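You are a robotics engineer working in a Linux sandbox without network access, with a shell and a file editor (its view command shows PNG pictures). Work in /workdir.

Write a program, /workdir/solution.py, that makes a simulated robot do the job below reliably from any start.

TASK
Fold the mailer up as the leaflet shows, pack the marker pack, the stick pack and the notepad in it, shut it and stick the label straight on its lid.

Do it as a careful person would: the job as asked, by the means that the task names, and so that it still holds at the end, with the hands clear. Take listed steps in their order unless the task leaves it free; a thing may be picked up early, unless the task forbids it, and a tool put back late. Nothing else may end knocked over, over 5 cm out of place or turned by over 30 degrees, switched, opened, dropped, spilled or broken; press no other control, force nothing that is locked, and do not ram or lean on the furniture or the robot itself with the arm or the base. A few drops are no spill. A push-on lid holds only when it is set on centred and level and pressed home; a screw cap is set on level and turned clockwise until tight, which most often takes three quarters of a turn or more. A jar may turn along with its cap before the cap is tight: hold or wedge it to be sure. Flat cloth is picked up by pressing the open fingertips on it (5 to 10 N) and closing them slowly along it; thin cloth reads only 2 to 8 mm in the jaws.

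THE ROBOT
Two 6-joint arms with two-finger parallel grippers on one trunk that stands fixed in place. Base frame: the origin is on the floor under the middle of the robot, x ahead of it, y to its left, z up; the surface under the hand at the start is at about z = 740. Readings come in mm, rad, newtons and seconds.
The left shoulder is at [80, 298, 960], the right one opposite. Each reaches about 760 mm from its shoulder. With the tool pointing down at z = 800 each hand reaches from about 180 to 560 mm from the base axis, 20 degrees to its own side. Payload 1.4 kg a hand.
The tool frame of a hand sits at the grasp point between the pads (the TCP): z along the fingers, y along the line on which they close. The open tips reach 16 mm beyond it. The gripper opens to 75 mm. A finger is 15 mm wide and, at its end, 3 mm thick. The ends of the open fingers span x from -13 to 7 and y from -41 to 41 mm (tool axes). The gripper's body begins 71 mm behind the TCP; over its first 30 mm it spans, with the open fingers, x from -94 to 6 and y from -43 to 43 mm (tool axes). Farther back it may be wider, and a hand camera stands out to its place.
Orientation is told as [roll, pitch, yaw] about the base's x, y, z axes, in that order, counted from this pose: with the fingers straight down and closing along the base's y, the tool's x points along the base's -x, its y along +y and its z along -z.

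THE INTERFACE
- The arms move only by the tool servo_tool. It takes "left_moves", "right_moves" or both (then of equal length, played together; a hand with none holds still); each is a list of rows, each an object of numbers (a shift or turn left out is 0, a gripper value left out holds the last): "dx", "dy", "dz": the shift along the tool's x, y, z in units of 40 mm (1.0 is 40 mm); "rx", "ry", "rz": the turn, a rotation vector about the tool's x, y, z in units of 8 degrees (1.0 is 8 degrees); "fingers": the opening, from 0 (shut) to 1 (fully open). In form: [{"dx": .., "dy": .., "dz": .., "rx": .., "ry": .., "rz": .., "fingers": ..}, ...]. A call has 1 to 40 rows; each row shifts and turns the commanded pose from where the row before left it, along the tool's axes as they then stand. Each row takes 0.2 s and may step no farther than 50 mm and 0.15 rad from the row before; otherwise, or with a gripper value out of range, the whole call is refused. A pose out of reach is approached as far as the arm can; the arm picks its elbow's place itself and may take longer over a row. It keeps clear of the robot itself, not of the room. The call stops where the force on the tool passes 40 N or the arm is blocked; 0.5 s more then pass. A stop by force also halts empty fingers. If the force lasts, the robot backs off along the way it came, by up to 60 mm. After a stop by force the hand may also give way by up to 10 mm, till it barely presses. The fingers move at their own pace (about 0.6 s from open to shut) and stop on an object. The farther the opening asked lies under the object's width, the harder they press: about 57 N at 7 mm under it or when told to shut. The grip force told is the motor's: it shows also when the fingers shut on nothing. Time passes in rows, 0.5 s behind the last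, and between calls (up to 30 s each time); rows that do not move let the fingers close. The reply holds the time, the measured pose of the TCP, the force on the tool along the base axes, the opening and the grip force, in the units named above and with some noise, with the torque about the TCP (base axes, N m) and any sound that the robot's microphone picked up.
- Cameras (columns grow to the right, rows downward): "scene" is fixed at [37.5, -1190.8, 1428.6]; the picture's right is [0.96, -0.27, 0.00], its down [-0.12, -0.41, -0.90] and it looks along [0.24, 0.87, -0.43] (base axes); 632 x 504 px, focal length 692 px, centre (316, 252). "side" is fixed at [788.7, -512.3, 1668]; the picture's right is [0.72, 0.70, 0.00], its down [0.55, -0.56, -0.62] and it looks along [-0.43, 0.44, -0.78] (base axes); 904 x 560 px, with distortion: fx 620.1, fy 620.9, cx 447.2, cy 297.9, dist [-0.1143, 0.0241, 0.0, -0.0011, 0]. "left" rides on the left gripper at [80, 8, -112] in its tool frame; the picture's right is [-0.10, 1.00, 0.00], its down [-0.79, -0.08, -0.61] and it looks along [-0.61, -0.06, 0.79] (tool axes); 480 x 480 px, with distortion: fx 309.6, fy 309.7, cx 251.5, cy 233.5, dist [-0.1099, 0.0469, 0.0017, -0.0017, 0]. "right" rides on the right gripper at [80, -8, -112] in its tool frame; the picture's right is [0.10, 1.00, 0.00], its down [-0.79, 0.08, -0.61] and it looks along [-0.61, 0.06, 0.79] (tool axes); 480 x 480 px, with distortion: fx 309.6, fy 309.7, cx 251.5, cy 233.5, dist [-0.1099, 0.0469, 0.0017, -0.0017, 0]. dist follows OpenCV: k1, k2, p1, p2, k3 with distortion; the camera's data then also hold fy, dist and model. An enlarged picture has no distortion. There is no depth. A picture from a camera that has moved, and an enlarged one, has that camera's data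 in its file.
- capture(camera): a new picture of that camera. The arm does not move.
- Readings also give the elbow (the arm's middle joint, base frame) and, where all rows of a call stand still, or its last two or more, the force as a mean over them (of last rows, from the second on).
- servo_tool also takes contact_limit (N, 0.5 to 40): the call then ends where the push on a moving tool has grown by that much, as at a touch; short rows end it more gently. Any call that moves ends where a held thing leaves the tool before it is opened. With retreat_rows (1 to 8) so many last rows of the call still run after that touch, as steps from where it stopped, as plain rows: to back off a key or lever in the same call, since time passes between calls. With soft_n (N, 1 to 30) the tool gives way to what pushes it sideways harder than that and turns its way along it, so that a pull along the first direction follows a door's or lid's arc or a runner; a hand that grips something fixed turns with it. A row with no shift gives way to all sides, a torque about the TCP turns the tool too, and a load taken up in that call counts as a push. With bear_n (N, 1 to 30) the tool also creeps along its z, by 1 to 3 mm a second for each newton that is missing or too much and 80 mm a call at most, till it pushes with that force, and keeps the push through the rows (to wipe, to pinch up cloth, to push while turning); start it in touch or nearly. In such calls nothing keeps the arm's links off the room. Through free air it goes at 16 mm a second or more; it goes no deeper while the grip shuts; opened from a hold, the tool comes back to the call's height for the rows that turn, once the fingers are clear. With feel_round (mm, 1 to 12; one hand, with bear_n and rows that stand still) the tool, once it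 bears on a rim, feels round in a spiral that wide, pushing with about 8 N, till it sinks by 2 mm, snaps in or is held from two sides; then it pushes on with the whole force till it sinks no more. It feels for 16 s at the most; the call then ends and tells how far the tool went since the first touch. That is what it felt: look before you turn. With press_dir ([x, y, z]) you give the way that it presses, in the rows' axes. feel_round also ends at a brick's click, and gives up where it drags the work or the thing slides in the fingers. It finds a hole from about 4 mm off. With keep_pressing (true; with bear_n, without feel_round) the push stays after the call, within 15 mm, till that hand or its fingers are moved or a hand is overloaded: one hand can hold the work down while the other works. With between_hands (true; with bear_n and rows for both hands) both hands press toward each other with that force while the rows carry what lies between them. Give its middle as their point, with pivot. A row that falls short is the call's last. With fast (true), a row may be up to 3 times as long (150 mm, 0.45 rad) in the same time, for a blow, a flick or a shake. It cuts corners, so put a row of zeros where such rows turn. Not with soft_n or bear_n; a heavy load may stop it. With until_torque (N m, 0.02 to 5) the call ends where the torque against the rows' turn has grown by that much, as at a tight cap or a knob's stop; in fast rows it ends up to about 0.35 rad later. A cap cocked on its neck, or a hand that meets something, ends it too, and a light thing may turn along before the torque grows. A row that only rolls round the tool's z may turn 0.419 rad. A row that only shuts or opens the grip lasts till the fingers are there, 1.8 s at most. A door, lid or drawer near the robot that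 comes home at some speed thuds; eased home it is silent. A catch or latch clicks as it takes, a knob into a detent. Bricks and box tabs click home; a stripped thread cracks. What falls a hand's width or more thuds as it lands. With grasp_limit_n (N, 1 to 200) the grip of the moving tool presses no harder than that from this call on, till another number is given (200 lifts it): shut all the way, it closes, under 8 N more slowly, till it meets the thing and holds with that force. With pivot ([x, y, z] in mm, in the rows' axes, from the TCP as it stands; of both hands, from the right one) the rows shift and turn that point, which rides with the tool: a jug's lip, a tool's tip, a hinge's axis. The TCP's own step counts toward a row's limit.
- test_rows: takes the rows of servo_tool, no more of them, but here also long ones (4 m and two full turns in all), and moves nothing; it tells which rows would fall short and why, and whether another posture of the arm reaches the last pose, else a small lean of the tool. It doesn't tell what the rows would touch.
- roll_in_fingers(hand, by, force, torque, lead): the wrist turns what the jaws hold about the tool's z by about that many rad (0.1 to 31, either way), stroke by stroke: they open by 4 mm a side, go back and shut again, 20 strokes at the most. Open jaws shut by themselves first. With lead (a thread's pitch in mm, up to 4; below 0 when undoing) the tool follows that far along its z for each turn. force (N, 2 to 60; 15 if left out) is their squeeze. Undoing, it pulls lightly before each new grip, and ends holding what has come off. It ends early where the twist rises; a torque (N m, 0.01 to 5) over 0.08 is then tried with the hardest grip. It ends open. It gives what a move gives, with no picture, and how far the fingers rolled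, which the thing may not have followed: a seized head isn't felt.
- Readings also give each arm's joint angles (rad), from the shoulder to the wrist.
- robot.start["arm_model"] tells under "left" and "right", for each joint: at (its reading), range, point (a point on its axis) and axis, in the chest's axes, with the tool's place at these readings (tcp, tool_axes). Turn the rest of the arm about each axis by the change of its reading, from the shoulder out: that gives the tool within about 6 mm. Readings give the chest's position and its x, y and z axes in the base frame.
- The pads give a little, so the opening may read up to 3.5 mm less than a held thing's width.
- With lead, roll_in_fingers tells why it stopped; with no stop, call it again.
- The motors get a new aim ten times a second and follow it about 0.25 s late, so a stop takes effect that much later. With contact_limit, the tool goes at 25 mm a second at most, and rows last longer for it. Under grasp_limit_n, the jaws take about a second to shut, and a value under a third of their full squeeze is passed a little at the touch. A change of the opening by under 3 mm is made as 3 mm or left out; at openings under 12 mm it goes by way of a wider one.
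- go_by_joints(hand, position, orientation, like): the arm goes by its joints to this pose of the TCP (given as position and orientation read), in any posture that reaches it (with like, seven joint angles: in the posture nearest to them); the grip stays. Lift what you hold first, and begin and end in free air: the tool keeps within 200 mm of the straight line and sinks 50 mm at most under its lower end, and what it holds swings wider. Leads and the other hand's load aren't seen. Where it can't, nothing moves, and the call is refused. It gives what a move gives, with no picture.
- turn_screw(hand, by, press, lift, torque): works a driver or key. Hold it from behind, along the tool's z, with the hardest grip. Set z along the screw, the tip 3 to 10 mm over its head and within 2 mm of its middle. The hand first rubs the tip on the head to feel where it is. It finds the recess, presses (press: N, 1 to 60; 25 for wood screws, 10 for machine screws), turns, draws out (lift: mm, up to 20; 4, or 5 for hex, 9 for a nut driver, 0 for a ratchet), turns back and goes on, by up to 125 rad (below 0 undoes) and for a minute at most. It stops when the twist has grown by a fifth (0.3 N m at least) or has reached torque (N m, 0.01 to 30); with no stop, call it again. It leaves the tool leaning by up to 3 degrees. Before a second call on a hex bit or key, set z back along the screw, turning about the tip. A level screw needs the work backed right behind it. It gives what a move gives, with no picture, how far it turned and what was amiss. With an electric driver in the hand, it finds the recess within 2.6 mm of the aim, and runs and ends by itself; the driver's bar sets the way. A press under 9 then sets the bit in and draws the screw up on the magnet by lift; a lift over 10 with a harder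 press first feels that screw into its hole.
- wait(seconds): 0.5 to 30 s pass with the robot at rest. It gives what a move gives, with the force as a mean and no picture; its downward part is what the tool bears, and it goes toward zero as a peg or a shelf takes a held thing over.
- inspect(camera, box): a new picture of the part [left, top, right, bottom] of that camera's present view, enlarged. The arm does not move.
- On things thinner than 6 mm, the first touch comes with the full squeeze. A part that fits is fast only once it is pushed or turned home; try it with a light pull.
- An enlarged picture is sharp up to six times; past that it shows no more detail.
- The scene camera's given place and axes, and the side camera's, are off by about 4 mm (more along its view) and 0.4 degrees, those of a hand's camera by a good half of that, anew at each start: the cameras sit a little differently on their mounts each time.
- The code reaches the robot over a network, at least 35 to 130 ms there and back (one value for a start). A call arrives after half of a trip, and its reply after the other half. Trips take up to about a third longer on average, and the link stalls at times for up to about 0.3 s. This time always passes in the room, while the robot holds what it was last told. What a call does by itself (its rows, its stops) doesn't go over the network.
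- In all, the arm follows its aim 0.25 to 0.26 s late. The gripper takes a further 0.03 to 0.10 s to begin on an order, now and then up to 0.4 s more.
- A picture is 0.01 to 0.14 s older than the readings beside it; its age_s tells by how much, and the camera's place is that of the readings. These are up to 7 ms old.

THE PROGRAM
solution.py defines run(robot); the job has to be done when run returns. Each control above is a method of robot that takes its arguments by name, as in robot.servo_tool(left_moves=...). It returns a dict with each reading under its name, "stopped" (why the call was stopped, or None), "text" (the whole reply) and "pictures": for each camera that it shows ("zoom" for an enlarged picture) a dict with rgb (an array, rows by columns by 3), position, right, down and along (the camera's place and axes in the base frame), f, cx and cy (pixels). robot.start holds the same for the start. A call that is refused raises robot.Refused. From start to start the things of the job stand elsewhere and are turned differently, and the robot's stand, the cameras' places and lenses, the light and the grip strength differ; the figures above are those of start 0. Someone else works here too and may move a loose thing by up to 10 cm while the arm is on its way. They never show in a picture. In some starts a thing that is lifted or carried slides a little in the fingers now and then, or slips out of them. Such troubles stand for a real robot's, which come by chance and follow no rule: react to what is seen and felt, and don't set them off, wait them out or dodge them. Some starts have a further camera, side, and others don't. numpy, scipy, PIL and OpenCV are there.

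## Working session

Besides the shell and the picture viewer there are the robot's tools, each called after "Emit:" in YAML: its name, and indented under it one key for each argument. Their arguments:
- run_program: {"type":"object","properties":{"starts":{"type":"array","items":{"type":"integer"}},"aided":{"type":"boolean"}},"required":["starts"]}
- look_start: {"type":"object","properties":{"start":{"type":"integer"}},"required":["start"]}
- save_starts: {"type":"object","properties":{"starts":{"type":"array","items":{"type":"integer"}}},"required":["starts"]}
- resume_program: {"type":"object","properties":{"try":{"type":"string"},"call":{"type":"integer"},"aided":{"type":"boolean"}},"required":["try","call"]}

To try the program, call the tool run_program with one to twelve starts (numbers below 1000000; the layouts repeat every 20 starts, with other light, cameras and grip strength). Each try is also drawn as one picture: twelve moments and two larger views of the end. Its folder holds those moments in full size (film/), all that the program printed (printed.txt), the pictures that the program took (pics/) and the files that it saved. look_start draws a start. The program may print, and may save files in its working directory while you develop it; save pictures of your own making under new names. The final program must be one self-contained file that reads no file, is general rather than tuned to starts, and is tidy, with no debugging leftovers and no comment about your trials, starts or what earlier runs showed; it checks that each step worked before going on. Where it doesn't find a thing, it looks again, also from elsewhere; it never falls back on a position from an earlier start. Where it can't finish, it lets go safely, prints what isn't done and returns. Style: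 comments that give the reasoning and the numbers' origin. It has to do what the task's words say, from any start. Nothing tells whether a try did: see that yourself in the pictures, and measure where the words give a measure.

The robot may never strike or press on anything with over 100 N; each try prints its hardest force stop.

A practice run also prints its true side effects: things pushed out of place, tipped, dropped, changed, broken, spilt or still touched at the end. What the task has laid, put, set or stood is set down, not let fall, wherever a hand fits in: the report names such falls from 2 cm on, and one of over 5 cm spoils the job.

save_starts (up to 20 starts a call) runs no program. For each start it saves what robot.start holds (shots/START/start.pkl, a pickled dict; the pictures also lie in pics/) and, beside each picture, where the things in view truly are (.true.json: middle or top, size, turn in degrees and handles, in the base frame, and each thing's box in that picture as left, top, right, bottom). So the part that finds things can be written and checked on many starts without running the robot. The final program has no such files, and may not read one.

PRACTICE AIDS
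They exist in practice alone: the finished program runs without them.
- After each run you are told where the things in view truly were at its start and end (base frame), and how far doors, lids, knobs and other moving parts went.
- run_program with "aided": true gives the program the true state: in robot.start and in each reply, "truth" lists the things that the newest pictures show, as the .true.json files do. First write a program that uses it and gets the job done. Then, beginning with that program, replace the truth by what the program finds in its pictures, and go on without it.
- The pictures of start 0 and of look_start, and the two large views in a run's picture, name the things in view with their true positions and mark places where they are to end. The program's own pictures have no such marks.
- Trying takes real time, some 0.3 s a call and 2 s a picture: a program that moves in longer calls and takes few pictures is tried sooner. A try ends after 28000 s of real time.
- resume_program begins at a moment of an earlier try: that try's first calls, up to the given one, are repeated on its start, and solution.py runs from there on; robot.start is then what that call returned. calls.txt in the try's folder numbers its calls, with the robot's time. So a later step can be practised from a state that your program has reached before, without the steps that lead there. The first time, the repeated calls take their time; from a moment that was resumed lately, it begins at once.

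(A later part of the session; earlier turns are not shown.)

```bash
cd /workdir && cat src/f_work.py src/g_pack.py
```

```text
# ------------------------------------------------ what the hands do again and again

class Worker:
    def __init__(self, rig, room, eyes):
        self.rig, self.room, self.eyes = rig, room, eyes
        self.holding = room.holding

    @property
    def box(self):
        return self.room.box

    def look(self, expected=None):
        """Measures the mailer's place anew, and those folds that may have changed."""
        self.eyes.track(expected or {})

    def achieve(self, what, done, attempt, tries=4):
        """Repeats an attempt, which is told how many have failed, till it has worked."""
        for failed in range(tries):
            if done():
                return
            attempt(failed)
        if not done():
            raise Unfinished(f'could not {what}')

    def press(self, aims, force):
        """Brings fingertips that stand over the card down on it with this force. The height is
        known to about 5 mm and an arm gives 1 mm for 2.5 N, so that goes in steps."""
        self.rig.move({side: aim.but(-3 * Z) for side, aim in aims.items()}, step=15)
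        for _ in range(2):
            self.rig.move({side: aim.but(push=-force * Z) for side, aim in aims.items()}, step=15)
            aims = {side: aim.but(np.clip((self.rig.arms[side].force[2] - force) / 2.5, -4, 4) * Z)
                    for side, aim in aims.items()}
        self.holding |= {side: aim.but(push=-force * Z) for side, aim in aims.items()}

    def bear(self, side, aim, force, tries=6):
        """Goes on down from an aim, 2 mm at most a step, till the hand bears with this force."""
        arm = self.rig.arms[side]
        for share in np.minimum(1, -aim.push[2] / force + np.arange(1, tries + 1) / 3):
            aim = aim.but(np.clip((arm.force[2] + aim.push[2]) / 4, -2, 2) * Z, push=-share * force * Z)
            self.rig.go(side, aim, step=6)
        return aim

    def fingertip(self, side, spots, work=(), boxes=()):
        """An aim for the shut fingers at one of these spots of the mailer, leaning away from the
        aims `work` of the other hand."""
        box, other = self.box, self.rig.arms[OTHER[side]].sweep(work)

        def aim(x, y, z, lean, way, camera):
            return Aim(box.at(x, y, z), box.axes @ turn(vec(sin(way), -cos(way), 0), lean) @ turn(Z, camera - 180) @ DOWN)

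        def worth(choice):      # 25 mm are room enough; an upright hand presses more steadily
            return min(self.room.clearance(side, [aim(*choice).but(push=-20 * Z)], [box, *boxes], other), 25) - choice[3] / 10

        leans = [(0, 0), *itertools.product((20, 38), range(0, 360, 45))]
        choice = max((vec(*spot, *lean, camera) for spot in spots for lean in leans for camera in range(180, 361, 45)), key=worth)
        for _ in range(2):
            choice = max((choice + vec(0, 0, 0, *step) * (0, 0, 0, 6, 16, 16) for step in itertools.product((0, -1, 1), repeat=3)), key=worth)
        return aim(*choice)

    def hold(self, side, spots, work, force=24):
        """Presses the flat card on the table."""
        aim = self.fingertip(side, [(*spot, CARD) for spot in spots], work)
        self.room.travel(side, aim.but(25 * Z))
        self.press({side: aim}, force)

    def let_go(self, *sides):
        aims = {side: self.holding.pop(side).but(push=0 * Z) for side in sides}
        self.rig.move({side: [aim.but(4 * Z), aim.but(30 * Z)] for side, aim in aims.items()}, step=20)

    def pinch(self, side, aim, gap, force=30, by=45):
        """Takes a standing panel between the jaws and tells if it is there: card reads 2 to 3 mm."""
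        self.room.travel(side, aim.but(-by * aim.rot[:, 2], gap=gap))
        self.rig.go(side, aim.but(gap=gap), step=20)
        self.rig.go(side, aim, grasp_limit_n=force)
        self.rig.wait(1)
        self.holding[side] = aim
        return self.rig.arms[side].gap > 1

    def withdraw(self, side, gap=30, by=45):
        """Takes the push off and opens the jaws, so that they take nothing along, and draws them out."""
        aim = self.rig.arms[side].aim.but(push=0 * Z)
        self.holding.pop(side, None)
        self.rig.go(side, aim, aim.but(gap=gap), grasp_limit_n=200)
        self.rig.go(side, aim.but(-by * aim.rot[:, 2], gap=gap), step=20)


# ------------------------------------------------------------ sliding the mailer

BEST_PLACE = vec(385, 15, -90)      # the middle of where both arms reach all the work


def footprint(box):
    """Points around each panel, as seen from above."""
    return np.vstack([hull + share * (np.roll(hull, 1, 0) - hull) for hull in box.hulls() for share in (0, 0.25, 0.5, 0.75)])


def pose_of(box):
    return vec(box.x, box.y, box.yaw)


class Mover(Worker):
    def free_map(self, packs=True):
        """How far each cell is from clutter, the robot's column and the things."""
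        things = [thing for name, thing in self.room.things.items() if packs or name not in PACKS]
        column = np.linalg.norm(MAP[..., :2], axis=-1) - 90
        return np.min([self.room.clutter, column] + [thing.flat_gap(MAP) for thing in things], axis=0)

    def tracks(self, poses):
        """Where the mailer's footprint lies at each of these poses."""
        x, y, _ = self.box.local(footprint(self.box)).T
        c, s = cos(poses[:, 2:]), sin(poses[:, 2:])
        return np.stack([poses[:, :1] + c * x - s * y, poses[:, 1:2] + s * x + c * y], -1)

    def place_for(self, paths, packs=True):
        """The place nearest to the best one where the mailer lies free, its base on the table, and
        the hands have room for paths(box). No fingertip finds a footing where the table ends just
        before the front wall's edge."""
        room, free = self.room, self.free_map(packs)
        poses = np.array(list(itertools.product(range(360, 431, 10), range(-60, 201, 15), range(-111, -75, 7))), float)
        cost = np.linalg.norm((poses - BEST_PLACE) * (2, 1, 5), axis=1) + 8 * np.maximum(35 - on_map(free, self.tracks(poses)).min(1), 0)
        cost += 20 * np.maximum(room.edge + 80 + 100 * abs(cos(poses[:, 2])) - poses[:, 0], 0)
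        if self.box.folds['front'] < 30:
            cost += 100 * (abs(poses[:, 0] - 129 - room.edge - 5) < 20)
        things, boxes = room.things, [Mailer(*pose, self.box.folds) for pose in poses[np.argsort(cost)[:150]]]
        room.things = {name: thing for name, thing in things.items() if packs or name not in PACKS}
        best = next((box for box in boxes if self.has_room(paths, box, 12)), boxes[0])
        room.things = things
        return best

    def has_room(self, paths, box, margin):
        return all(self.room.clearance(side, aims, floor=margin) >= margin for side, aims in paths(box).items())

    def route(self, goal, packs=True):
        """Poses from the mailer's present one to the goal: by way of one of many chance places for
        turning, either way round, whichever keeps clear and on the table and is short."""
        chance, free, start = np.random.default_rng(0), self.free_map(packs), pose_of(self.box)
        shares, found = np.linspace(0, 1, 13)[:, None], []
        for spread in [0] + [70] * 400:
            end = vec(goal.x, goal.y, start[2] + wrap(goal.yaw - start[2]))
            end[2] -= 360 * np.sign(end[2] - start[2]) * (spread > 0 and chance.random() < 0.25)
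            first, second = (start + share * (end - start) + chance.normal(0, spread, 3) * (1, 1, 0.2) for share in (1 / 3, 2 / 3))
            poses = np.vstack([a + shares[1:] * (b - a) for a, b in ((start, first), (first, second), (second, end))])
            tracks = self.tracks(np.vstack([start, poses]))
            middle = tracks.mean(1)
            crowding = np.maximum(25 - on_map(free, tracks).min(1), 0) + np.maximum(0, [self.room.edge + 110 - middle[:, 0], middle[:, 0] - 540]).sum(0)
            found.append((np.linalg.norm(np.diff(tracks, axis=0), axis=2).mean(1).sum() + 10 * crowding.max() + 2 * crowding.sum(), poses))
        return min(found, key=lambda own: own[0])[1]

    def grip_for(self, poses, force=10):
        """Paths for a fingertip of each hand, on card that lies flat on the table all the way and
        well apart, so that they steer the mailer's turn."""
        box, room = self.box, self.room
        grid = np.array(list(itertools.product(range(-220, 221, 22), range(-110, 300, 22))), float)
        flat = [PANELS[name][3] for name, (rot, shift) in box.frames().items() if rot[2, 2] > 0.998 and box.local(shift)[2] < 8]
        around = [grid + step for step in vec((18, 18), (18, -18), (-18, 18), (-18, -18))]
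        spots = grid[np.all([np.any([outline_distance(own, outline) == 0 for outline in flat], 0) for own in around], 0)]
        tracks = np.array([[Mailer(*pose).at(*spot, CARD) for pose in poses] for spot in spots])
        tracks = tracks[tracks[..., 0].min(1) > room.edge + 25]
        apart = (tracks[:, None, :, 1] - tracks[None, :, :, 1]).min(2)
        ease = lambda y: -np.maximum(np.linalg.norm(tracks[..., :2] - (60, y), axis=2).max(1) - 400, 0) - abs(tracks[..., 0] - 380).max(1) / 4
        worth = np.minimum(apart, 240) + ease(300)[:, None] + ease(-300)[None]
        boxes = [Mailer(*pose, box.folds) for pose in poses]
        for rank in np.argsort(-worth, axis=None)[:240:4]:
            for pitch, lean, swing in ((12, 0, 0), (0, 0, 60), (0, 18, 0), (25, 22, 0)):
                paths = {side: [Aim(at, turn(X, lean * SIGN[side]) @ turn(Y, -pitch) @ turn(Z, swing * SIGN[side]) @ DOWN, box=own,
                                    push=-force * Z + 0.3 * force * way / max(np.linalg.norm(way), 1))
                                for at, way, own in zip(tracks[index], np.diff(tracks[index], axis=0, prepend=tracks[index, :1]), boxes)]
                         for side, index in zip(('left', 'right'), np.unravel_index(rank, worth.shape))}
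                if all(room.clearance(side, [path[i]], other=self.rig.arms[OTHER[side]].sweep([paths[OTHER[side]][i]])) > 8
                       for i in (0, -1, len(poses) // 2) for side, path in paths.items()):
                    return paths
        return None

    def stroke(self, paths):
        """Slides the mailer under the fingertips. The soft wrists trail, so at the end they are sent
        on by what they read to be short."""
        rig, firsts = self.rig, {side: path[0].but(push=0 * Z) for side, path in paths.items()}
        for side, aim in firsts.items():
            self.room.travel(side, aim.but(25 * Z))
        self.press(firsts, -paths['left'][0].push[2])
        ends = {side: rig.arms[side].here().at + path[-1].at - path[0].at for side, path in paths.items()}
        going = rig.move({side: [aim.but(self.holding[side].at - path[0].at) for aim in path[1:]] for side, path in paths.items()}, step=20)
        for _ in range(2 * going):
            rig.move({side: rig.arms[side].aim.but(np.clip(end - rig.arms[side].here().at, -15, 15) * (1, 1, 0))
                      for side, end in ends.items()}, step=10)
        self.holding |= {side: rig.arms[side].here().but(gap=0) for side in paths}
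        self.let_go(*paths)

    def slide_to(self, goal):
        """The fingertips slip as well, so the mailer follows them only part of the way."""
        share, weights = 0.75, vec(1, 1, 3)     # a degree counts as 3 mm
        for _ in range(12):
            start = pose_of(self.box)
            if np.hypot(goal.x - start[0], goal.y - start[1]) < 10 and abs(wrap(goal.yaw - start[2])) < 3:
                return
            changes = np.vstack([0 * start, self.route(goal) - start])
            length = np.linalg.norm(np.diff(changes, axis=0) * weights, axis=1).cumsum()
            for most in (150, 90, 50):
                part = changes[np.linspace(0, min(np.searchsorted(length, most) + 1, len(length)), 7).round().astype(int)]
                paths = self.grip_for(start + part / share)
                if paths:
                    self.stroke(paths)
                    break
            else:
                return
            self.room.box = self.box.moved(dict(zip(POSE, part[-1])))
            self.look()
            meant, gone = part[-1] * weights, (pose_of(self.box) - start) * weights
            gone[2] = wrap(gone[2] / 3) * 3
            share = np.clip(share * (1 + gone @ meant / (meant @ meant)) / 2, 0.5, 1)

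    def make_room(self, paths):
        """Slides the mailer to a better place if the hands lack reach or room for paths(box)."""
        if not self.has_room(paths, self.box, 2):
            self.slide_to(self.place_for(paths))


# ------------------------------------------------------------------ the packs

# Each pack's place in the tray: y of its middle, height of its foot, and the tool's lean away from
# the lid. The notepad lies on the other two and ends 20 mm under the lid.
STOWAGE = {'marker pack': (32, 3, 19), 'stick pack': (-21, 3, 3), 'notepad': (2, 24, 13)}
GRIP_DEPTH = 12        # of the fingertips under a pack's top


class Packer(Mover):
    def grips(self, thing):
        """Aims that take a pack across its width."""
        return [Aim(thing.at(x * thing.size[0], 0, thing.size[2] - GRIP_DEPTH), thing.axes @ turn(Z, yaw) @ turn(Y, pitch) @ DOWN, thing.size[1] + 24)
                for pitch in (0, 20, -20, 35, -35) for x in (0,) for yaw in (0, 180)]

    def best_carry(self, side, name, places):
        """The grip and the place to let go with the most room. places(grip) gives the latter's choices."""
        room = self.room
        thing = room.things.pop(name)
        plans = [[grip, place, grip.but(70 * Z), place.but(90 * Z)] for grip in self.grips(thing) for place in places(thing, grip)]
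        plan, gap = room.best(side, plans, [self.box], enough=20)
        room.things[name] = thing
        return (*plan[:2], gap)

    def draw_near(self, side, name):
        """Draws a pack that lies too far off toward the shoulder, with the fingertips on its top."""
        room = self.room
        thing, shoulder, free = room.things.pop(name), self.rig.arms[side].true.points[0], None
        free = np.minimum(self.free_map(), ndimage.distance_transform_edt(~self.covered(pose_of(self.box)[None])) * CELL)
        top, near = thing.at(0, 0, thing.size[2]), unit((shoulder - thing.at(0, 0)) * (1, 1, 0))
        corners = thing.hulls()[0]
        way = max((turn(Z, angle) @ near for angle in range(-50, 51, 10)),
                  key=lambda way: min(20, *[on_map(free, corners + far * way).min() for far in (25, 50, 75, 100)]) + 30 * way @ near)
        plans = [[Aim(top + far * way, tool_axes(np.cross(near, Z), leaning(-near, pitch))) for far in (0, 100)] for pitch in (25, 35, 45, 55)]
        (start, end), _ = room.best(side, plans, [self.box], enough=10)
        room.things[name] = thing
        room.travel(side, start.but(25 * Z))
        floor = self.rig.touch(side, start.but(6 * Z))
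        if floor:
            self.rig.go(side, floor.but(push=-5 * Z), end.but(floor.at - start.at, push=-5 * Z + 2 * way), step=15)
            room.things[name] = thing.moved(dict(x=85 * way[0], y=85 * way[1]))
        self.rig.go(side, self.rig.arms[side].here().but(40 * Z, gap=0), step=15)

    def covered(self, poses):
        """The cells that the mailer covers at any of these poses."""
        mask = np.zeros(MAP.shape[:2], np.uint8)
        for pose in poses:
            for hull in Mailer(*pose, self.box.folds).hulls():
                cv2.fillConvexPoly(mask, cv2.convexHull(np.int32((hull[:, 1::-1] - MAP[0, 0, 1::-1]) / CELL + 0.5)), 1)
        return mask > 0

    def carry(self, name, places):
        """Takes a pack and sets it down at one of the places. Tells whether it got there."""
        rig, room = self.rig, self.room
        side = 'left' if room.things[name].y > -60 else 'right'
        arm = rig.arms[side]
        for _ in range(6):      # till the pack is seen to lie where the hand is about to go
            thing = room.things[name]
            grip, place, gap = self.best_carry(side, name, places)
            if gap == -np.inf:
                self.draw_near(side, name)
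                self.eyes.find_pack(name, side)
                continue
            room.travel(side, grip.but(70 * Z))
            seen = self.eyes.find_pack(name, side, from_here=True)
            if np.linalg.norm(seen.at(0, 0) - thing.at(0, 0)) < 25 and abs(wrap(2 * (seen.yaw - thing.yaw))) < 30:
                break
        else:
            return False
        grip, place, gap = self.best_carry(side, name, places)
        thing, width = room.things[name], thing.size[1]
        room.travel(side, grip.but(35 * Z))
        del room.things[name]
        held = rig.go(side, grip, step=10, contact_limit=12)
        if held:
            rig.go(side, grip.but(gap=-10), grasp_limit_n=12)       # light cartons: no harder than this
            rig.wait(1)
        still_held = lambda: abs(arm.gap - width) < 6
        lattice = [thing.at(x, y, thing.size[2] / 2) for x in np.linspace(-1, 1, 7) * (thing.size[0] / 2 - 8) for y in (10 - width / 2, width / 2 - 10)]
        arm.load = np.c_[(lattice - grip.tcp) @ grip.rot, np.full(14, 14)]
        shut = lambda aim, rise=0: aim.but(rise * Z, gap=-10)
        rise = 90 if place.box else 35
        held = (held and still_held() and rig.go(side, shut(grip, 35), step=15, carrying=True) and still_held()
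                and room.travel(side, shut(place, rise), carrying=True, step=25) and still_held())
        if held:
            rig.go(side, shut(place, 12), step=15, carrying=True)
            rig.go(side, shut(place), step=6, carrying=True, contact_limit=10)
        arm.load, room.things[name], aim = arm.load[:0], thing, arm.aim.but(gap=min(75, max(arm.gap, width) + 7))
        rig.go(side, aim, grasp_limit_n=200)
        rig.go(side, aim.but(-80 * aim.rot[:, 2]), step=20)
        return held

    def set_aside(self, name, poses, last):
        """Sets a pack down on free table, away from the mailer's way and farther from its last pose."""
        room = self.room
        near = lambda poses: ndimage.distance_transform_edt(~self.covered(poses)) * CELL
        apart = np.minimum(near(poses) - 15, near(last[None]) - 55)

        def in_the_way():
            thing = room.things[name]
            return apart[thing.flat_gap(MAP) < CELL].min() < 0

        def attempt(failed):
            thing = room.things.pop(name)
            free = np.min([apart - 12, self.free_map() - 30, room.green - 10], axis=0)
            room.things[name] = thing
            spots = [Block(x, y, yaw, thing.size) for x in range(230, 600, 20) for y in range(150, 620, 20) for yaw in range(0, 180, 30)]
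            rim_of = lambda own: own.at(0, 0) + np.c_[np.vstack([own.outline * (share, 1) for share in (1, 0.33)]), np.zeros(8)] @ own.axes.T
            cost = lambda own: (10 * max(0, -on_map(free, rim_of(own)).min()) + np.hypot(own.x - 380, own.y - 400) / 2
                                + np.hypot(own.x - thing.x, own.y - thing.y) / 4 + abs(wrap(2 * (own.yaw - thing.yaw))) / 6)
            spot = min(spots, key=cost)
            if self.carry(name, lambda thing, grip: [Aim(spot.at(*thing.local(grip.at)), spot.axes @ turn(Z, yaw) @ thing.axes.T @ grip.rot, grip.gap)
                                                     for yaw in (0, 180)]):
                room.things[name] = spot
            self.eyes.find_pack(name, 'left')

        for failed in range(3):
            if in_the_way():
                attempt(failed)

    def lay_out(self):
        """Brings the blank to where it is folded, its lid pointing away from the robot."""
        goal = self.place_for(tray_paths, packs=False)
        poses = np.vstack([pose_of(self.box), self.route(goal, packs=False)])
        for name in sorted(PACKS, key=lambda name: self.room.things[name].x):
            self.set_aside(name, poses[np.linalg.norm((poses - poses[0]) * (1, 1, 3), axis=1) > 10], poses[-1])
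        self.look()
        self.slide_to(goal)

    def pack(self, name):
        y, z, lean = STOWAGE[name]

        def places(thing, grip):
            box, (length, width, height) = self.box, thing.size
            return [Aim(box.at(0, y, z + height - GRIP_DEPTH + abs(sin(lean)) * width / 2), box.axes @ turn(X, lean) @ turn(Z, yaw) @ thing.axes.T @ grip.rot,
                        width + 7, box=box) for yaw in (0, 180)]

        def attempt(failed):
            if self.carry(name, places):
                self.room.things[name] = Block(*self.box.at(0, y)[:2], self.box.yaw, PACKS[name], z)
            self.look()
            self.eyes.find_pack(name, 'left')

        def inside():
            return (abs(self.box.local(self.room.things[name].hulls()[0]))[:, :2] < (105, 72)).all()

        self.achieve(f'pack the {name}', inside, attempt)
        del self.room.things[name]
```

```bash
cd /workdir && cat src/e_paths.py src/h_tray.py
```

```text
# ------------------------------------------------- the ways of the fingertips

HAND = {-1: 'left', 1: 'right'}       # the hand on each side of the mailer's x
SIGN = {'left': -1, 'right': 1}
SETTING = 8                           # seconds that a crease takes to set while it is held


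class Crease:
    """The crease of a panel where it now lies: `out` points along the unfolded panel and `up` is
    the side that it folds to. `along` picks a place on the crease, as on the flat blank."""

    def __init__(self, box, name, along):
        parent, point, axis, _ = PANELS[name]
        rot, shift = box.frames()[parent]
        self.origin = rot @ (vec(*point, 0) * (1 - abs(axis)) + along * abs(axis)) + shift
        self.axis, self.up = rot @ axis, rot[:, 2]
        self.out = np.cross(self.up, self.axis)

    def radial(self, angle):
        return cos(angle) * self.out + sin(angle) * self.up

    def at(self, angle, radius):
        return self.origin + radius * self.radial(angle)

    def force(self, angle, inward, onward=0.0):
        return onward * self.radial(angle + 90) - inward * self.radial(angle)

    def pad(self, lean, finger, pitch=0.0):
        """Tool axes that turn the pad of one finger toward the crease, the tip ahead. A pitch
        along the crease, away from the robot, lengthens the reach."""
        pointing = cos(pitch) * leaning(-self.out, lean) + sin(pitch) * np.sign(self.axis[0]) * self.axis
        return tool_axes(finger * self.out, pointing)


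def peel_path(crease, length, push, finger, top=28, gap=75):
    """No finger gets under the flat card, so a pad pushes against its edge and lifts it by friction."""
    rot = crease.pad(6 if gap > 60 else 10, finger)
    at = lambda angle, radius, *force: Aim(crease.at(angle, radius) - CARD / 2 * Z, rot, gap, finger, crease.force(angle, *force))
    return [at(0, length + 10, 0), at(0, length, min(push, 8), -6), at(0, length, push, -5), at(0, length, push),
            *[at(angle, length, push, push / 4) for angle in np.linspace(0, top, int(top / 14) + 1)[1:]]]


def fold_path(crease, length, start, end, finger, gap=75, pitch=0):
    """Wedges the pad under the raised edge, which rides 12 mm above the tip, and goes on with
    the tip on the panel's face."""
    aims = []
    for angle in [start, *range(int(start) + 12, end, 14), end]:
        rot = crease.pad(np.interp(angle, (60, 120), (24, 10)), finger, np.interp(angle, (30, 90), (0, pitch)))
        at = crease.at(angle, length) + 12 * rot[:, 2] if angle < 66 else crease.at(angle, length - 14)
        at[2] = max(at[2], TABLE + 3)
        aims.append(Aim(at + CARD / 2 * crease.radial(angle - 90), rot, np.interp(angle, (90, 140), (gap, min(gap, 55))), finger,
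                        crease.force(angle, np.interp(angle, (30, 65), (3, 0)), 2)))
    return [aims[0].but(15 * crease.out, push=0 * Z)] + aims


def lift_path(box, sign):
    """Wedges the pad under a side flap's peeled edge and pushes the flap upright. It curls on
    the way, so the tip draws in."""
    crease = Crease(box, named('outer', sign), 0)
    return [Aim(crease.at(angle, radius), crease.pad(lean, -sign), 75, -sign, crease.force(angle, push, push))
            for angle, radius, lean, push in ((0.5, 152, 26, 0), (0.5, 128, 26, 2), (10, 122, 26, 1.5), (25, 116, 26, 1),
                                              (45, 108, 22, 1), (65, 98, 15, 1), (82, 90, 8, 1))]


def twist_path(crease, radius, angles, slant, finger):
    """The jaws hold a panel at this radius and turn it. They point along the crease, downward,
    slanted toward the crease by so many degrees."""
    along = crease.axis * -np.sign(crease.axis[2] or 1)
    aims = []
    for angle in angles:
        rot = tool_axes(finger * crease.radial(angle + 90), cos(slant) * along - sin(slant) * crease.radial(angle))
        aims.append(Aim(crease.at(angle, radius) + 16 * rot[:, 2], rot, -10))
    return aims


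def raise_path(box, sign, start, end, last=37):
    """The jaws hold a standing back ear and turn it, and with it the back wall, about the
    wall's crease. The tool ends at the tilt `last`; past 40 degrees its camera would meet the
    front wall."""
    aims, (across, ahead, _) = [], box.axes.T
    for angle in np.linspace(start, end, int((end - start) / 8) + 2):
        tcp = Crease(box.but({'back': angle}), named('back ear', sign), 104).at(92, 42)
        rot = tool_axes(-across, leaning(ahead, last + angle - end))
        aims.append(Aim(tcp + 16 * rot[:, 2] + 12 * ahead * (angle > start), rot, -10, push=-3 * Z * (angle > start)))
    return aims


def roll_path(box, sign):
    """The fingertips raise a side flap's outer wall; any higher, they would only curl the flap. The
    outer finger keeps that wall up while the inner one turns the inner wall down over the ears. The
    tool ends tilted so far that the edge of its body, 87 mm behind the tips, can press on the roll."""
    across, ahead, _ = box.axes.T

    def aim(x, z, lean, pitch, gap, push=0.0):
        rot = turn(ahead, sign * lean) @ tool_axes(-across, leaning(ahead, pitch))
        return Aim(box.at(sign * x, 34, z), rot, gap, sign, -push * sign * across)

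    return [aim(235, 30, 45, 40, 8), aim(190, 30, 45, 40, 8, 1), aim(167, 47, 45, 42, 10, 1), aim(141, 68, 45, 46, 16, 1.5),
            aim(113, 82, 45, 50, 32, 2), aim(94, 91, 45, 50, 45, 2), aim(76, 95, 45, 50, 54, 2), aim(62, 84, 40, 50, 60, 2),
            aim(57, 66, 22, 50, 54, 1), aim(61, 50, 5, 50, 46), aim(70, 38, 0, 50, 36), aim(84, 31, 0, 50, 22), aim(94, 29, 0, 50, 13)]


def back_ear_path(box, sign, start=12, end=155):
    return fold_path(Crease(box, named('back ear', sign), 90), 60, start, end, -sign, pitch=22)


def tray_paths(box):
    """For each hand, the aims that take the most reach or room while the tray is folded."""
    paths = {}
    for sign, side in HAND.items():
        ear = Crease(box.but({'front': 88}), named('front ear', sign), -108)
        peels = peel_path(Crease(box, named('back ear', sign), 90), 60, 6, -sign), peel_path(Crease(box, named('top', sign), 0), 70, 9, -sign)
        paths[side] = [*roll_path(box, sign)[:5], lift_path(box, sign)[0], *back_ear_path(box, sign)[::3], peels[0][2], peels[1][0],
                       *twist_path(ear, 40, (20, 150), 0, sign), *raise_path(box, sign, 0, 32, 42)[::5]]
    return paths


def wing_twist(box, sign, end=105, pitch=50):
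    crease, start = Crease(box, named('wing', sign), 207), box.folds[named('wing', sign)]
    return twist_path(crease, 38, np.linspace(start, end, 9), pitch, sign)


def wing_squeeze(box, sign, gap=15, pitch=55):
    """From the side, the near finger ploughs a half-folded wing on past square. By then the far
    finger lies behind the lid, so that shutting the jaws folds the wing on."""
    crease = Crease(box, named('wing', sign), 198)
    rot = tool_axes(sign * crease.up, leaning(-crease.out, pitch))

    def aim(out, up, rise, opening, push=0.0):
        return Aim(crease.origin + out * crease.out + up * crease.up + rise * Z, rot, opening, sign, -push * crease.out)

    return [aim(62, 28, 0, 50), aim(36, 30, 0, 50), aim(22, 40, 0, 56, 2), aim(6, 44, 6, 58, 2), aim(-12, 42, 14, 58, 2),
            aim(-26, 36, 14, 48, 2), aim(-28, gap - CARD / 2, 14, gap, 2)]


def flap_paths(box, sign):
    """The jaws take the tuck flap and turn it level, which is as far as the wrist goes; then
    they fold it on by pushing the lid back, and draw the lid upright again. Folded to 120
    degrees the flap keeps the spring that holds the lid shut."""
    inward, plans = -sign * box.axes[:, 0], []
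    for (slant, x), finger in itertools.product(((15, 0), (15, 35), (28, 0), (28, 25), (40, 15), (40, 40)), (1, -1)):
        def aim(lid, angle, tilt=None, gap=-10):
            then = box.but({'lid': lid, 'flap': angle})
            crease = Crease(then, 'flap', x * sign)
            tilt = angle if tilt is None else tilt
            rot = tool_axes(finger * crease.radial(tilt + 90), sin(slant) * inward - cos(slant) * crease.radial(tilt))
            return Aim(crease.at(angle, 30), rot, gap, box=then.without('flap'))
        first = aim(box.folds['lid'], box.folds['flap'], max(box.folds['flap'], 22))
        plans.append([first.but(-45 * first.rot[:, 2], gap=46), first, aim(0, 40), aim(-5, 66), aim(-12, 92),
                      *[aim(lean, 84 - lean) for lean in (-24, -36, -20, -4, 14, 2)]])
    return plans


def shut_paths(box, sign, gap=46):
    """The jaws straddle the ridge between lid and flap: the far fingertip pushes the lid down
    while the near one keeps the flap turned in past the 103 degrees at which it clears the
    front wall. Once the flap is in, the near finger swings out and the far one goes on alone."""
    (across, ahead, _), plans = box.axes.T, []
    for (slant, x), finger in itertools.product(((0, 0), (15, 10), (30, 20), (42, 20)), (1, -1)):
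        def axes(lean):
            return turn(across, lean) @ tool_axes(finger * ahead, leaning(-sign * across, slant))

        def aim(lid, lean, flap=112):
            crease = Crease(box.but({'lid': lid}), 'flap', x * sign)
            near = crease.at(flap, (gap * cos(lid - lean) - CARD) / sin(flap)) + CARD / 2 * crease.radial(flap - 90)
            return Aim(near, axes(lean), gap, -finger, -2.5 * sin(lid) * Z).seen_from(finger)

        ridge = Crease(box, 'flap', x * sign).origin
        path = [Aim(ridge + 11 * ahead + rise * Z, axes(lean), gap, finger) for rise, lean in ((45, 16), (15, 12), (-3, 8))]
        path += [aim(*state) for state in ((17, 5), (31, 9), (45, 20), (58, 33), (66, 40), (72, 38))]
        path += [Aim(box.at(x * sign, y, z), axes(lean), opening, finger, -5 * Z - 1.5 * ahead)
                 for y, z, lean, opening in ((-22, 87, 18, gap), (-26, 78, 8, 64), (-28, 68, 5, 68))]
        plans.append(path)
    return plans


# ----------------------------------------------------------- folding the tray

FRONT_EARS, BACK_EARS = ([named(part, sign) for sign in HAND] for part in ('front ear', 'back ear'))


class Folder(Mover):
    def peel(self, side, path, crease, against=0.0, seconds=3):
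        """Lifts an edge by the friction of a pad that pushes against it, its tip on the table; the
        hand that holds the blank pushes back. Where the edge overhangs, the tip goes lower."""
        rig, holder = self.rig, OTHER[side]
        self.room.travel(side, path[0].but(20 * Z))
        floor = rig.touch(side, path[0].but(5 * Z), force=7) or path[0].but(-6 * Z)
        path = [aim.but(floor.at - path[0].at) for aim in path]
        held = self.holding[holder]
        braced = lambda aim: held.but(push=held.push + against * crease.out * (aim.push @ crease.out) / (path[2].push @ crease.out))
        rig.go(side, path[1], step=8)
        rig.move({side: path[2], holder: braced(path[2])}, step=10)
        rig.move({side: path[3:], holder: [braced(aim) for aim in path[3:]]}, step=10)
        rig.wait(seconds)
        clear = path[-1].but(12 * crease.out, push=0 * Z)
        rig.move({side: [clear, clear.but(at=path[0].at + 12 * crease.out + max(12, 0.6 * (clear.at[2] - TABLE)) * Z)], holder: held}, step=20)

    def front_wall(self):
        """The wall springs back by 60 degrees, so it is pressed over to 150."""
        rig = self.rig
        peeling = lambda box, push=14: peel_path(Crease(box, 'front', -5), 64, push, -1, gap=36)
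        folding = lambda box, start=12: fold_path(Crease(box, 'front', -80), 64, start, 130, -1, 45)

        def attempt(failed):
            self.make_room(lambda box: {'left': peeling(box) + folding(box)})
            self.hold('right', [(25, 25)], peeling(self.box) + folding(self.box), 30)
            if self.box.folds['front'] < 6:
                self.peel('left', peeling(self.box, 14 + 2 * failed), Crease(self.box, 'front', -5), 10 + failed)
                self.look({'front': 12})
            if self.box.folds['front'] >= 6:
                crease, path, held = Crease(self.box, 'front', -80), folding(self.box, self.box.folds['front']), self.holding['right']
                self.room.travel('left', path[0].but(8 * Z))
                rig.move({'left': path, 'right': [held, held.but(push=held.push + 5 * crease.out)]}, step=15)
                for angle, force in ((138, 8), (145, 15), (150, 22)):
                    rig.go('left', path[-1].but(at=crease.at(angle, 54) + 2 * Z, push=force * leaning(-crease.out, 25)), step=10)
                rig.wait(SETTING)
                back = [aim.but(push=0 * Z) for aim in folding(self.box)[:-7:-1]]
                rig.move({'left': back + [back[-1].but(50 * Z)], 'right': held}, step=20)
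                self.room.box = self.box.but({'front': 88} | dict.fromkeys(FRONT_EARS, -8))
            self.let_go('right')
            self.look({name: self.box.folds[name] for name in ['front', *FRONT_EARS]})

        self.achieve('raise the front wall', lambda: self.box.folds['front'] > 80, attempt)

    def front_ear(self, sign):
        rig, side, name = self.rig, HAND[sign], named('front ear', sign)
        twisting = lambda box, angles: twist_path(Crease(box, name, -108), 40, angles, 0, sign)

        def attempt(failed):
            self.make_room(lambda box: {side: twisting(box, (20, 150))})
            start = self.box.folds[name]
            path = [aim for aim in twisting(self.box, range(int(max(start, 0)), 161, 10)) if rig.arms[side].reaches([aim])]
            self.hold(OTHER[side], [(-60 * sign, 30), (-140 * sign, 0)], path, 18)
            if self.pinch(side, path[0].but(at=twisting(self.box, [start])[0].at), 70 if start < 50 else 40, 25):
                rig.go(side, *path, step=20)
                rig.wait(SETTING)
                rig.go(side, *twisting(self.box, range(150, 89, -10)), step=20)
            self.withdraw(side)
            self.let_go(OTHER[side])
            self.look({name: 88, 'front': self.box.folds['front']})

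        self.achieve('turn a front ear in', lambda: self.box.folds[name] > 72, attempt)

    def back_ear(self, sign):
        rig, side, name = self.rig, HAND[sign], named('back ear', sign)
        peeling = lambda box, push=6: peel_path(Crease(box, name, 90), 60, push, -sign)

        def attempt(failed):
            self.make_room(lambda box: {side: peeling(box) + back_ear_path(box, sign)})
            self.hold(OTHER[side], [(-50 * sign, 45), (-140 * sign, 30)], peeling(self.box) + back_ear_path(self.box, sign))
            if self.box.folds[name] < 6:
                self.peel(side, peeling(self.box, 6 + 1.5 * failed), Crease(self.box, name, 90), 2 * failed)
                self.look({name: 12})
            if self.box.folds[name] >= 6:
                path, back = back_ear_path(self.box, sign, self.box.folds[name]), back_ear_path(self.box, sign)[:-7:-1]
                self.room.travel(side, path[0].but(8 * Z))
                rig.go(side, *path, step=15)
                rig.wait(SETTING)
                rig.go(side, *[aim.but(push=0 * Z) for aim in back + [back[-1].but(40 * Z)]], step=20)
                self.room.box = self.box.but({name: 90})
            self.let_go(OTHER[side])
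            self.look({name: self.box.folds[name]})

        self.achieve('turn a back ear in', lambda: self.box.folds[name] > 75, attempt)

    def side_flap(self, sign):
        """Breaks a side flap's creases, so that it stays off the table for the finger that rolls it."""
        rig, side, names = self.rig, HAND[sign], [named(part, sign) for part in ('outer', 'top', 'inner')]
        peeling = lambda box, push=9: peel_path(Crease(box, names[1], 0), 70, push, -sign, 50)
        lifted = lambda: self.box.hulls()[list(PANELS).index(names[2])][:, 2].max() - TABLE

        def attempt(failed):
            self.make_room(lambda box: {side: peeling(box) + lift_path(box, sign)})
            self.hold(OTHER[side], [(-30 * sign, 0)], peeling(self.box) + lift_path(self.box, sign))
            if lifted() < 12:
                self.peel(side, peeling(self.box, 9 + 1.5 * failed), Crease(self.box, names[1], 0), 4 + failed, 6)
                self.look(dict(zip(names, (0, 8, 18))))
            if lifted() >= 12:
                path = lift_path(self.box, sign)
                self.room.travel(side, path[0].but(15 * Z))
                floor = rig.touch(side, path[0].but(3 * Z)) or path[0]
                rig.go(side, *[aim.but((floor.at[2] - TABLE) * Z) for aim in path], step=14)
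                rig.wait(SETTING)
                rig.go(side, path[-1].but(60 * sign * self.box.axes[:, 0] + 50 * Z, push=0 * Z), step=20)
                self.room.box = self.box.but(dict(zip(names, (21, 5, 39))))
            self.let_go(OTHER[side])
            self.look({name: self.box.folds[name] for name in names})

        self.achieve('lift a side flap', lambda: lifted() > 55, attempt)

    def back_wall(self, side):
        """The hands raise the back wall by its ears, hand over hand. Gives the one that keeps it up."""
        for _ in range(8):
            start = self.box.folds['back']
            end = 32 if start < 15 else 60 if start < 42 else 88
            path = raise_path(self.box, SIGN[side], start, end, {32: 42 - start, 60: min(37, 64 - start), 88: 37}[end])
            if self.pinch(side, path[0], 36):
                if OTHER[side] in self.holding:
                    self.withdraw(OTHER[side], 36)
                self.rig.go(side, *path[1:], step=12, degrees=5)
                self.holding[side] = path[-1] if end < 88 else self.bear(side, path[-1], 20, 3)
                self.room.box = self.box.but({'back': {32: 25, 60: 51, 88: 87}[end]})
            else:
                self.withdraw(side, 36)
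            self.look({name: self.box.folds[name] for name in ('back', *BACK_EARS)})
            if side in self.holding:
                if self.box.folds['back'] > 81:
                    return side
                side = OTHER[side]
        raise Unfinished('could not raise the back wall')

    def roll(self, sign):
        """Tells whether both tabs clicked. A roll reads 8 to 12 mm in the jaws, an ear alone 3."""
        rig, side, path = self.rig, HAND[sign], roll_path(self.box, sign)
        self.room.travel(side, path[0].but(15 * Z))
        rig.go(side, *path[:5], step=15, grasp_limit_n=200)
        rig.wait(2)
        rig.go(side, *path[5:8], step=12)
        rig.go(side, *path[8:11], step=10, degrees=5)
        rig.go(side, *path[11:], step=8)
        aim = path[-1].seen_from(0).but(gap=-10, lever=-87 * path[-1].rot[:, 2])
        rig.go(side, aim, grasp_limit_n=40)
        rig.wait(1)
        seated = rig.arms[side].gap > 4.5 and self.seat(sign, aim)
        rig.go(side, aim.but(gap=17), aim.but(gap=36), aim.but(70 * Z, gap=36), grasp_limit_n=200)
        return seated

    def seat(self, sign, aim):
        """The jaws keep the tabs over their slots, but so lightly that the inner wall can glide
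        down when the gripper's body presses on the roll. Rocking helps it over the friction."""
        rig, side, (across, ahead, _) = self.rig, HAND[sign], self.box.axes.T
        clicks = rig.clicks + 2
        for force, grip in ((30, 10), (34, 10), (34, 20), (34, 6)):
            rig.go(side, aim, grasp_limit_n=grip)
            rig.wait(1)
            pressed = self.bear(side, aim, force)
            if rig.clicks < clicks:
                rig.go(side, *[pressed.but(-8 * way * sign * across, rot=turn(ahead, -4 * way * sign) @ aim.rot)
                               for way in (1, -1, 1, 0)], step=8, degrees=3)
            if rig.clicks >= clicks:
                break
        rig.go(side, pressed.but(gap=17), grasp_limit_n=200)
        self.bear(side, pressed.but(gap=17), 35, 3)
        return rig.clicks >= clicks

    def side_wall(self, sign):
        names = [named(part, sign) for part in ('outer', 'top', 'inner')]

        def attempt(failed):
            if HAND[-sign] not in self.holding:
                self.make_room(lambda box: {HAND[sign]: roll_path(box, sign)[:5]})
                self.hold(HAND[-sign], [(-20 * sign, 0)], roll_path(self.box, sign), 18)
            self.look(dict(zip(names, (90, 90, 90) if self.roll(sign) else (45, 20, 65))))

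        self.achieve('roll a side wall in', lambda: self.box.folds[names[0]] > 80 and sum(self.box.folds[name] for name in names) > 255, attempt)

    def walls(self):
        """The back wall is held up till the first side wall has locked it."""
        def paths(sign):
            return lambda box: {HAND[sign]: raise_path(box, sign, 0, 32, 42)[::5], HAND[-sign]: roll_path(box, -sign)[:5]}

        sign = next((sign for sign in (1, -1) if self.has_room(paths(sign), self.box, 2)), 1 if self.box.y < 40 else -1)
        self.make_room(paths(sign))
        holder = self.back_wall(HAND[sign])
        self.side_wall(-SIGN[holder])
        self.withdraw(holder, 24, 70)
        self.look({'back': 88, 'front': 90})
        self.side_wall(SIGN[holder])
        self.let_go(OTHER[holder])
        self.room.box = self.box.but(dict.fromkeys(['front', 'back', *FRONT_EARS, *BACK_EARS], 90))
        self.look({'lid': 0})
```

```bash
cd /workdir && cat src/i_lid.py src/j_label.py; cat lg.sh mkx.sh; df -h /workdir | tail -1; du -sh runs
```

```text
# ------------------------------------------------------------ shutting the lid

class Closer(Mover):
    def clamp(self, worker, plans, box):
        """The idle hand reaches in over its own side, pinches the front wall and presses the tray
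        on the table, so that it leaves the most room for one of the worker's plans."""
        side, (across, ahead, _), found = OTHER[worker], self.box.axes.T, []
        holds = [[Aim(self.box.at(SIGN[side] * x, -64.5, 47), tool_axes(finger * ahead, leaning(-SIGN[side] * across, pitch)), 26)]
                 for x, pitch in ((62, 35), (46, 48), (28, 60)) for finger in (1, -1)]
        boxes = [self.box.but({'lid': lid}).without('front') for lid in (0, 12)]
        for plan in plans:
            own = self.room.clearance(worker, plan, [box])
            (hold,), room = self.room.best(side, holds, boxes, self.rig.arms[worker].sweep(plan))
            found.append((max(min(own, room) + 0.1 * min(own, 30), -1000), hold.but(gap=-10)))
        aim = max(found, key=lambda pair: pair[0])[1]
        if self.pinch(side, aim, 26, 40):
            self.holding[side] = self.bear(side, aim, 12, 3)
        else:
            self.withdraw(side, 26)
        self.look({'lid': self.box.folds['lid']})
        return side in self.holding

    def beside_holder(self, side, plans, box, count=None):
        """The plan whose first aims have the most room."""
        other = self.rig.arms[OTHER[side]].sweep([self.holding[OTHER[side]]])
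        return max(plans, key=lambda plan: (self.rig.arms[side].reaches(plan), self.room.clearance(side, plan[:count], [box], other)))

    def wing(self, sign):
        rig, side, name = self.rig, HAND[sign], named('wing', sign)
        paths = lambda box: wing_twist(box, sign) + wing_squeeze(box, sign)[:-1]

        def attempt(failed):
            self.make_room(lambda box: {side: paths(box)})
            if not self.clamp(side, [paths(self.box)], self.box.without(name)):
                return
            if self.box.folds[name] < 40:
                path = wing_twist(self.box, sign)
                if self.pinch(side, path[0], 36, 30):
                    rig.go(side, *path[1:], step=20)
                    rig.wait(4)
                    rig.go(side, *path[-2:-5:-1], step=20)
                self.withdraw(side)
                self.look({name: 52, 'lid': self.box.folds['lid']})
            if self.box.folds[name] >= 40:
                path = wing_squeeze(self.box, sign, max(15 - 3 * failed, 10))
                self.room.travel(side, path[0])
                for aim in path[1:]:
                    rig.go(side, aim, step=12)
                rig.wait(SETTING)
                rig.go(side, *[aim.but(push=0 * Z) for aim in path[-2:-5:-1] + [path[-4].but(-70 * path[0].rot[:, 2])]], step=20)
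                self.room.box = self.box.but({name: 88})
            self.withdraw(OTHER[side], 26)
            self.look({own: self.box.folds[own] for own in (name, 'lid')})

        self.achieve('fold a wing of the lid in', lambda: self.box.folds[name] > 81, attempt)

    def tuck_in(self):
        rig, side = self.rig, 'right' if self.box.y > 15 else 'left'
        sign, folds = SIGN[side], lambda: self.box.folds

        def fold_flap():
            path = self.beside_holder(side, flap_paths(self.box, sign), self.box)
            if self.pinch(side, path[1], 46, 40):
                rig.go(side, *path[2:7], step=12, degrees=5)
                rig.wait(2)
                rig.go(side, *path[7:10], step=12)
                rig.wait(4)
                rig.go(side, path[10], step=12)
            self.withdraw(side, 46, 45)
            self.look({'flap': 65, 'lid': 2})

        def shut():
            path = self.beside_holder(side, shut_paths(self.box, sign), self.box.without('flap', 'lid'), 4)
            self.room.travel(side, path[0])
            for aim in path[1:4]:
                rig.go(side, aim, step=12)
            self.withdraw(OTHER[side], 26, 70)
            for aim in path[4:-1]:
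                rig.go(side, aim, step=12)
            rig.go(side, path[-1], step=8)
            self.bear(side, path[-1], 15, 4)
            rig.wait(SETTING)
            rig.go(side, path[-1].but(10 * Z, push=0 * Z), path[-1].but(90 * Z, push=0 * Z), step=15)
            self.look({'lid': 90, 'flap': 90})

        def attempt(failed):
            if self.clamp(side, flap_paths(self.box, sign), self.box):
                if folds()['flap'] < 45:
                    fold_flap()
                if folds()['flap'] >= 45:
                    shut()
                else:
                    self.withdraw(OTHER[side], 26)

        self.achieve('shut the lid', lambda: folds()['lid'] > 86, attempt, 1)


# ------------------------------------------------------------------ the label

LID = 66.0                  # height of the shut lid's top
LABEL_PLACE = 20.0          # the label's middle along the mailer's x, as the leaflet shows it
FREE_END = 71.0             # what is left of the label beyond the jaws


class Sheet:
    """The label in the jaws. Its frame lies in the gripped end, where that leaves the jaws; the
    rest droops."""

    def __init__(self, origin, axes, droop=7.0):
        self.origin, self.axes, self.droop = origin, axes, droop

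    def moved(self, changes):
        x, y, yaw, droop = (changes.get(name, 0) for name in (*POSE, 'droop'))
        return Sheet(self.origin + self.axes @ vec(x, y, 0), self.axes @ turn(Z, yaw), self.droop + droop)

    def hulls(self):
        ends = self.axes @ turn(X, -self.droop) @ Y * FREE_END, self.axes @ Y * (FREE_END - LABEL[1])
        return [np.array([self.origin + x * self.axes[:, 0] + y for x in (-30, 30) for y in (0 * Z, end)]) for end in ends]

    def takes(self, aim, to):
        """Where an aim that holds this sheet has to go to bring it to another's place."""
        rot = to.axes @ self.axes.T
        return aim.but(at=to.origin + rot @ (aim.at - self.origin), rot=rot @ aim.rot)


def laying(box, way):
    """Places of the label: over the lid, then on an arc about its far end, which touches and sticks first."""
    axes = box.axes @ turn(Z, 90 - 90 * way) @ turn(X, -30)
    at = lambda angle, rise=0: Sheet(box.at(LABEL_PLACE, way * (LABEL[1] / 2 - (FREE_END - 1) * cos(angle)), LID + rise + FREE_END * sin(angle)), axes)
    return [at(37, 25), *[at(angle) for angle in (37, 28, 19, 10, 1)]]


class Labeller(Mover):
    side = 'right'

    def plans(self, box):
        """Ways to take the label's end that juts out from the feeder, and to lay it: (sheet as gripped,
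        grip, way round, aims). The label bends only about its short axis, so the pads stay parallel to that."""
        label = self.eyes.label
        for way, swing, tilt, finger in itertools.product((1, -1), (0, 25, -25, 50, -50, 75, -75), (20, 32, 8), (1, -1)):
            sheet = Sheet(label.at(0, LABEL[1] / 2 - FREE_END, FEEDER[2]), label.axes @ turn(X, -tilt))
            grip = Aim(sheet.origin + sheet.axes @ vec(14 * sin(swing), -7 * abs(sin(swing)), 0),
                       tool_axes(finger * sheet.axes[:, 2], sheet.axes @ vec(-sin(swing), cos(swing), 0)), 22)
            lays = [sheet.takes(grip, place).but(gap=14) for place in laying(box, way)]
            yield sheet, grip, way, [grip.but(-35 * grip.rot[:, 2]), grip, grip.but(70 * Z - 30 * label.axes[:, 1]),
                                     lays[0], lays[-1].but(8 * Z), lays[-1].but(-35 * lays[-1].rot[:, 2] * (1, 1, 0) + 8 * Z)]

    def best_plan(self, box):
        best = -np.inf, None
        for plan in self.plans(box):
            room = self.room.clearance(self.side, plan[3], [box], floor=best[0])
            if room > best[0] + 2:
                best = room, plan
            if room > 8:
                break
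        return best

    def settle(self, aim):
        """Goes to an aim, and on by what the hand reads to be short of it."""
        arm, told = self.rig.arms[self.side], aim
        for _ in range(2):
            self.rig.go(self.side, told, step=8)
            self.rig.wait(0.5)
            told = told.but(np.clip(aim.at - arm.here().at, -6, 6))
        self.rig.go(self.side, told, step=8)
        return told

    def views_of(self, target, side, places):
        views = []
        for heading, slope in places:
            aim = view_aim(target, -SIGN[side] * heading, slope, 290)
            if self.room.clearance(side, [aim], [self.box], self.rig.arms[OTHER[side]].sweep(), 0) > 15 and len(views) < 2:
                views.append(self.eyes.take_from(side, aim))
        return views + [self.eyes.take(name, target, 130) for name in self.eyes.fixed]

    def pick(self):
        """Takes the label off the feeder. Gives the sheet and the grip as they were there, and the way round."""
        rig, room, eyes, side = self.rig, self.room, self.eyes, self.side
        room.travel(OTHER[side], room.park(OTHER[side]))
        if not eyes.find_label(self.views_of(eyes.label.at(0, 0, FEEDER[2]), side, ((0, 75), (-40, 65), (40, 65), (0, 55), (-30, 48), (70, 65)))):
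            raise Unfinished('the label is out of sight')
        gap, plan = self.best_plan(self.box)
        if plan is None:
            raise Unfinished('the label is out of reach')
        sheet, grip, way, aims = plan
        room.travel(side, aims[0], margin=10)
        back = -eyes.label.axes[:, 1]
        for _ in range(3):      # jaws that stay apart have caught the feeder's lip
            held = self.settle(grip).but(gap=-10)
            rig.go(side, held, grasp_limit_n=200)
            rig.wait(1)
            if rig.arms[side].gap < 1.5:
                break
            rig.go(side, held.but(gap=22))
            grip = grip.but(3 * back)
        rig.go(side, held.but(10 * Z + 5 * back), step=5, carrying=True)
        rig.go(side, held.but(30 * Z + 20 * back), held.but(70 * Z + 30 * back), step=8, carrying=True)
        return sheet, grip.but(gap=-10), way

    def in_hand(self, sheet, grip):
        """The label as the pictures show it in the jaws, and the hand's place for that; None if it isn't there."""
        self.rig.wait(1)
        here = self.rig.arms[self.side].here().but(gap=-10)
        rot = here.rot @ grip.rot.T
        sheet = Sheet(here.at + rot @ (sheet.origin - grip.at), rot @ sheet.axes)
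        views = self.views_of(sheet.hulls()[0].mean(0), OTHER[self.side], itertools.product((-90, -60, -110, -30), (72, 55)))
        sheet = snug(sheet, 'label', views, x=4, y=4, yaw=5, droop=6)
        corners = sheet.hulls()[0]
        shares = np.linspace(0.1, 0.9, 9)
        inside = corners[0] + shares[:, None, None] * (corners[1] - corners[0]) + shares[:, None] * (corners[2] - corners[0])
        return (sheet, here) if evidence(views, 'label', inside).mean() > -0.2 else None

    def stick(self):
        rig, room, side, other = self.rig, self.room, self.side, OTHER[self.side]
        arm = rig.arms[side]
        if self.best_plan(self.box)[0] < 0:
            self.slide_to(Mailer(max(410, room.edge + 85), 0, -90, self.box.folds))
        for _ in range(3):
            sheet, grip, way = self.pick()
            arm.load = np.array([[*(corner - grip.tcp) @ grip.rot, 12] for corner in sheet.hulls()[0]])
            room.travel(side, sheet.takes(grip, laying(self.box, way)[0]), step=25, carrying=True)
            arm.load, self.holding[side] = arm.load[:0], arm.aim
            self.look()
            seen = self.in_hand(sheet, grip)
            if seen:
                break
            del self.holding[side]
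        else:
            raise Unfinished('could not take the label')
        sheet, grip = seen
        path = [sheet.takes(grip, place) for place in laying(self.box, way)]
        press = self.fingertip(other, [(LABEL_PLACE, 6 * way, LID)], path[-1:])
        room.travel(other, room.park(other, 0))
        lead = self.settle(path[0]).at - path[0].at
        rig.go(side, *[aim.but(lead) for aim in path[1:]], step=6, carrying=True)
        # The jaws would drag the mailer along by the label's glue, so the other hand presses on it first.
        self.holding[side] = arm.aim
        room.travel(other, press.but(30 * Z))
        self.press({other: press}, 12)
        aim, back = arm.aim.but(gap=0).seen_from(-int(np.sign(grip.rot[2, 1]))).but(2 * Z, gap=14), -unit(arm.aim.rot[:, 2] * (1, 1, 0))
        rig.go(side, aim, step=8)
        rig.go(side, *[aim.but(far * back + far / 10 * Z) for far in (8, 16, 30, 45)], step=6)
        del self.holding[side]
        self.let_go(other)
        room.travel(other, room.park(other))
        self.look()
        self.smooth()

    def smooth(self):
        """Presses the label down all along, with the open fingertips."""
        side, rot = self.side, tool_axes(-self.box.axes[:, 0], -Z)
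        for y in (32, 0, -32):
            aim = Aim(self.box.at(LABEL_PLACE, y, LID), rot, 36)
            self.room.travel(side, aim.but(20 * Z))
            self.press({side: aim}, 12)
            self.rig.wait(1)
            self.let_go(side)
#!/bin/bash
# log of newest run (or of run number $2), lines cut
cd /workdir; n=${2:-$(ls runs | tail -1 | cut -c1-3)}; for d in runs/${n}_*; do echo "#### $d"; grep -E "${1:-.}" $d/log.txt | cut -c1-${W:-220} | tail -${T:-70}; done
#!/bin/bash
cd /workdir; ./mk.sh src/[a-c]_*.py src/d_eye.py src/d_find.py $(ls src/[e-j]_*.py) src/dev.py ${1:-exp.py}
/dev/vda        252G  3.5G   78G   5% /
1.8G	runs
```

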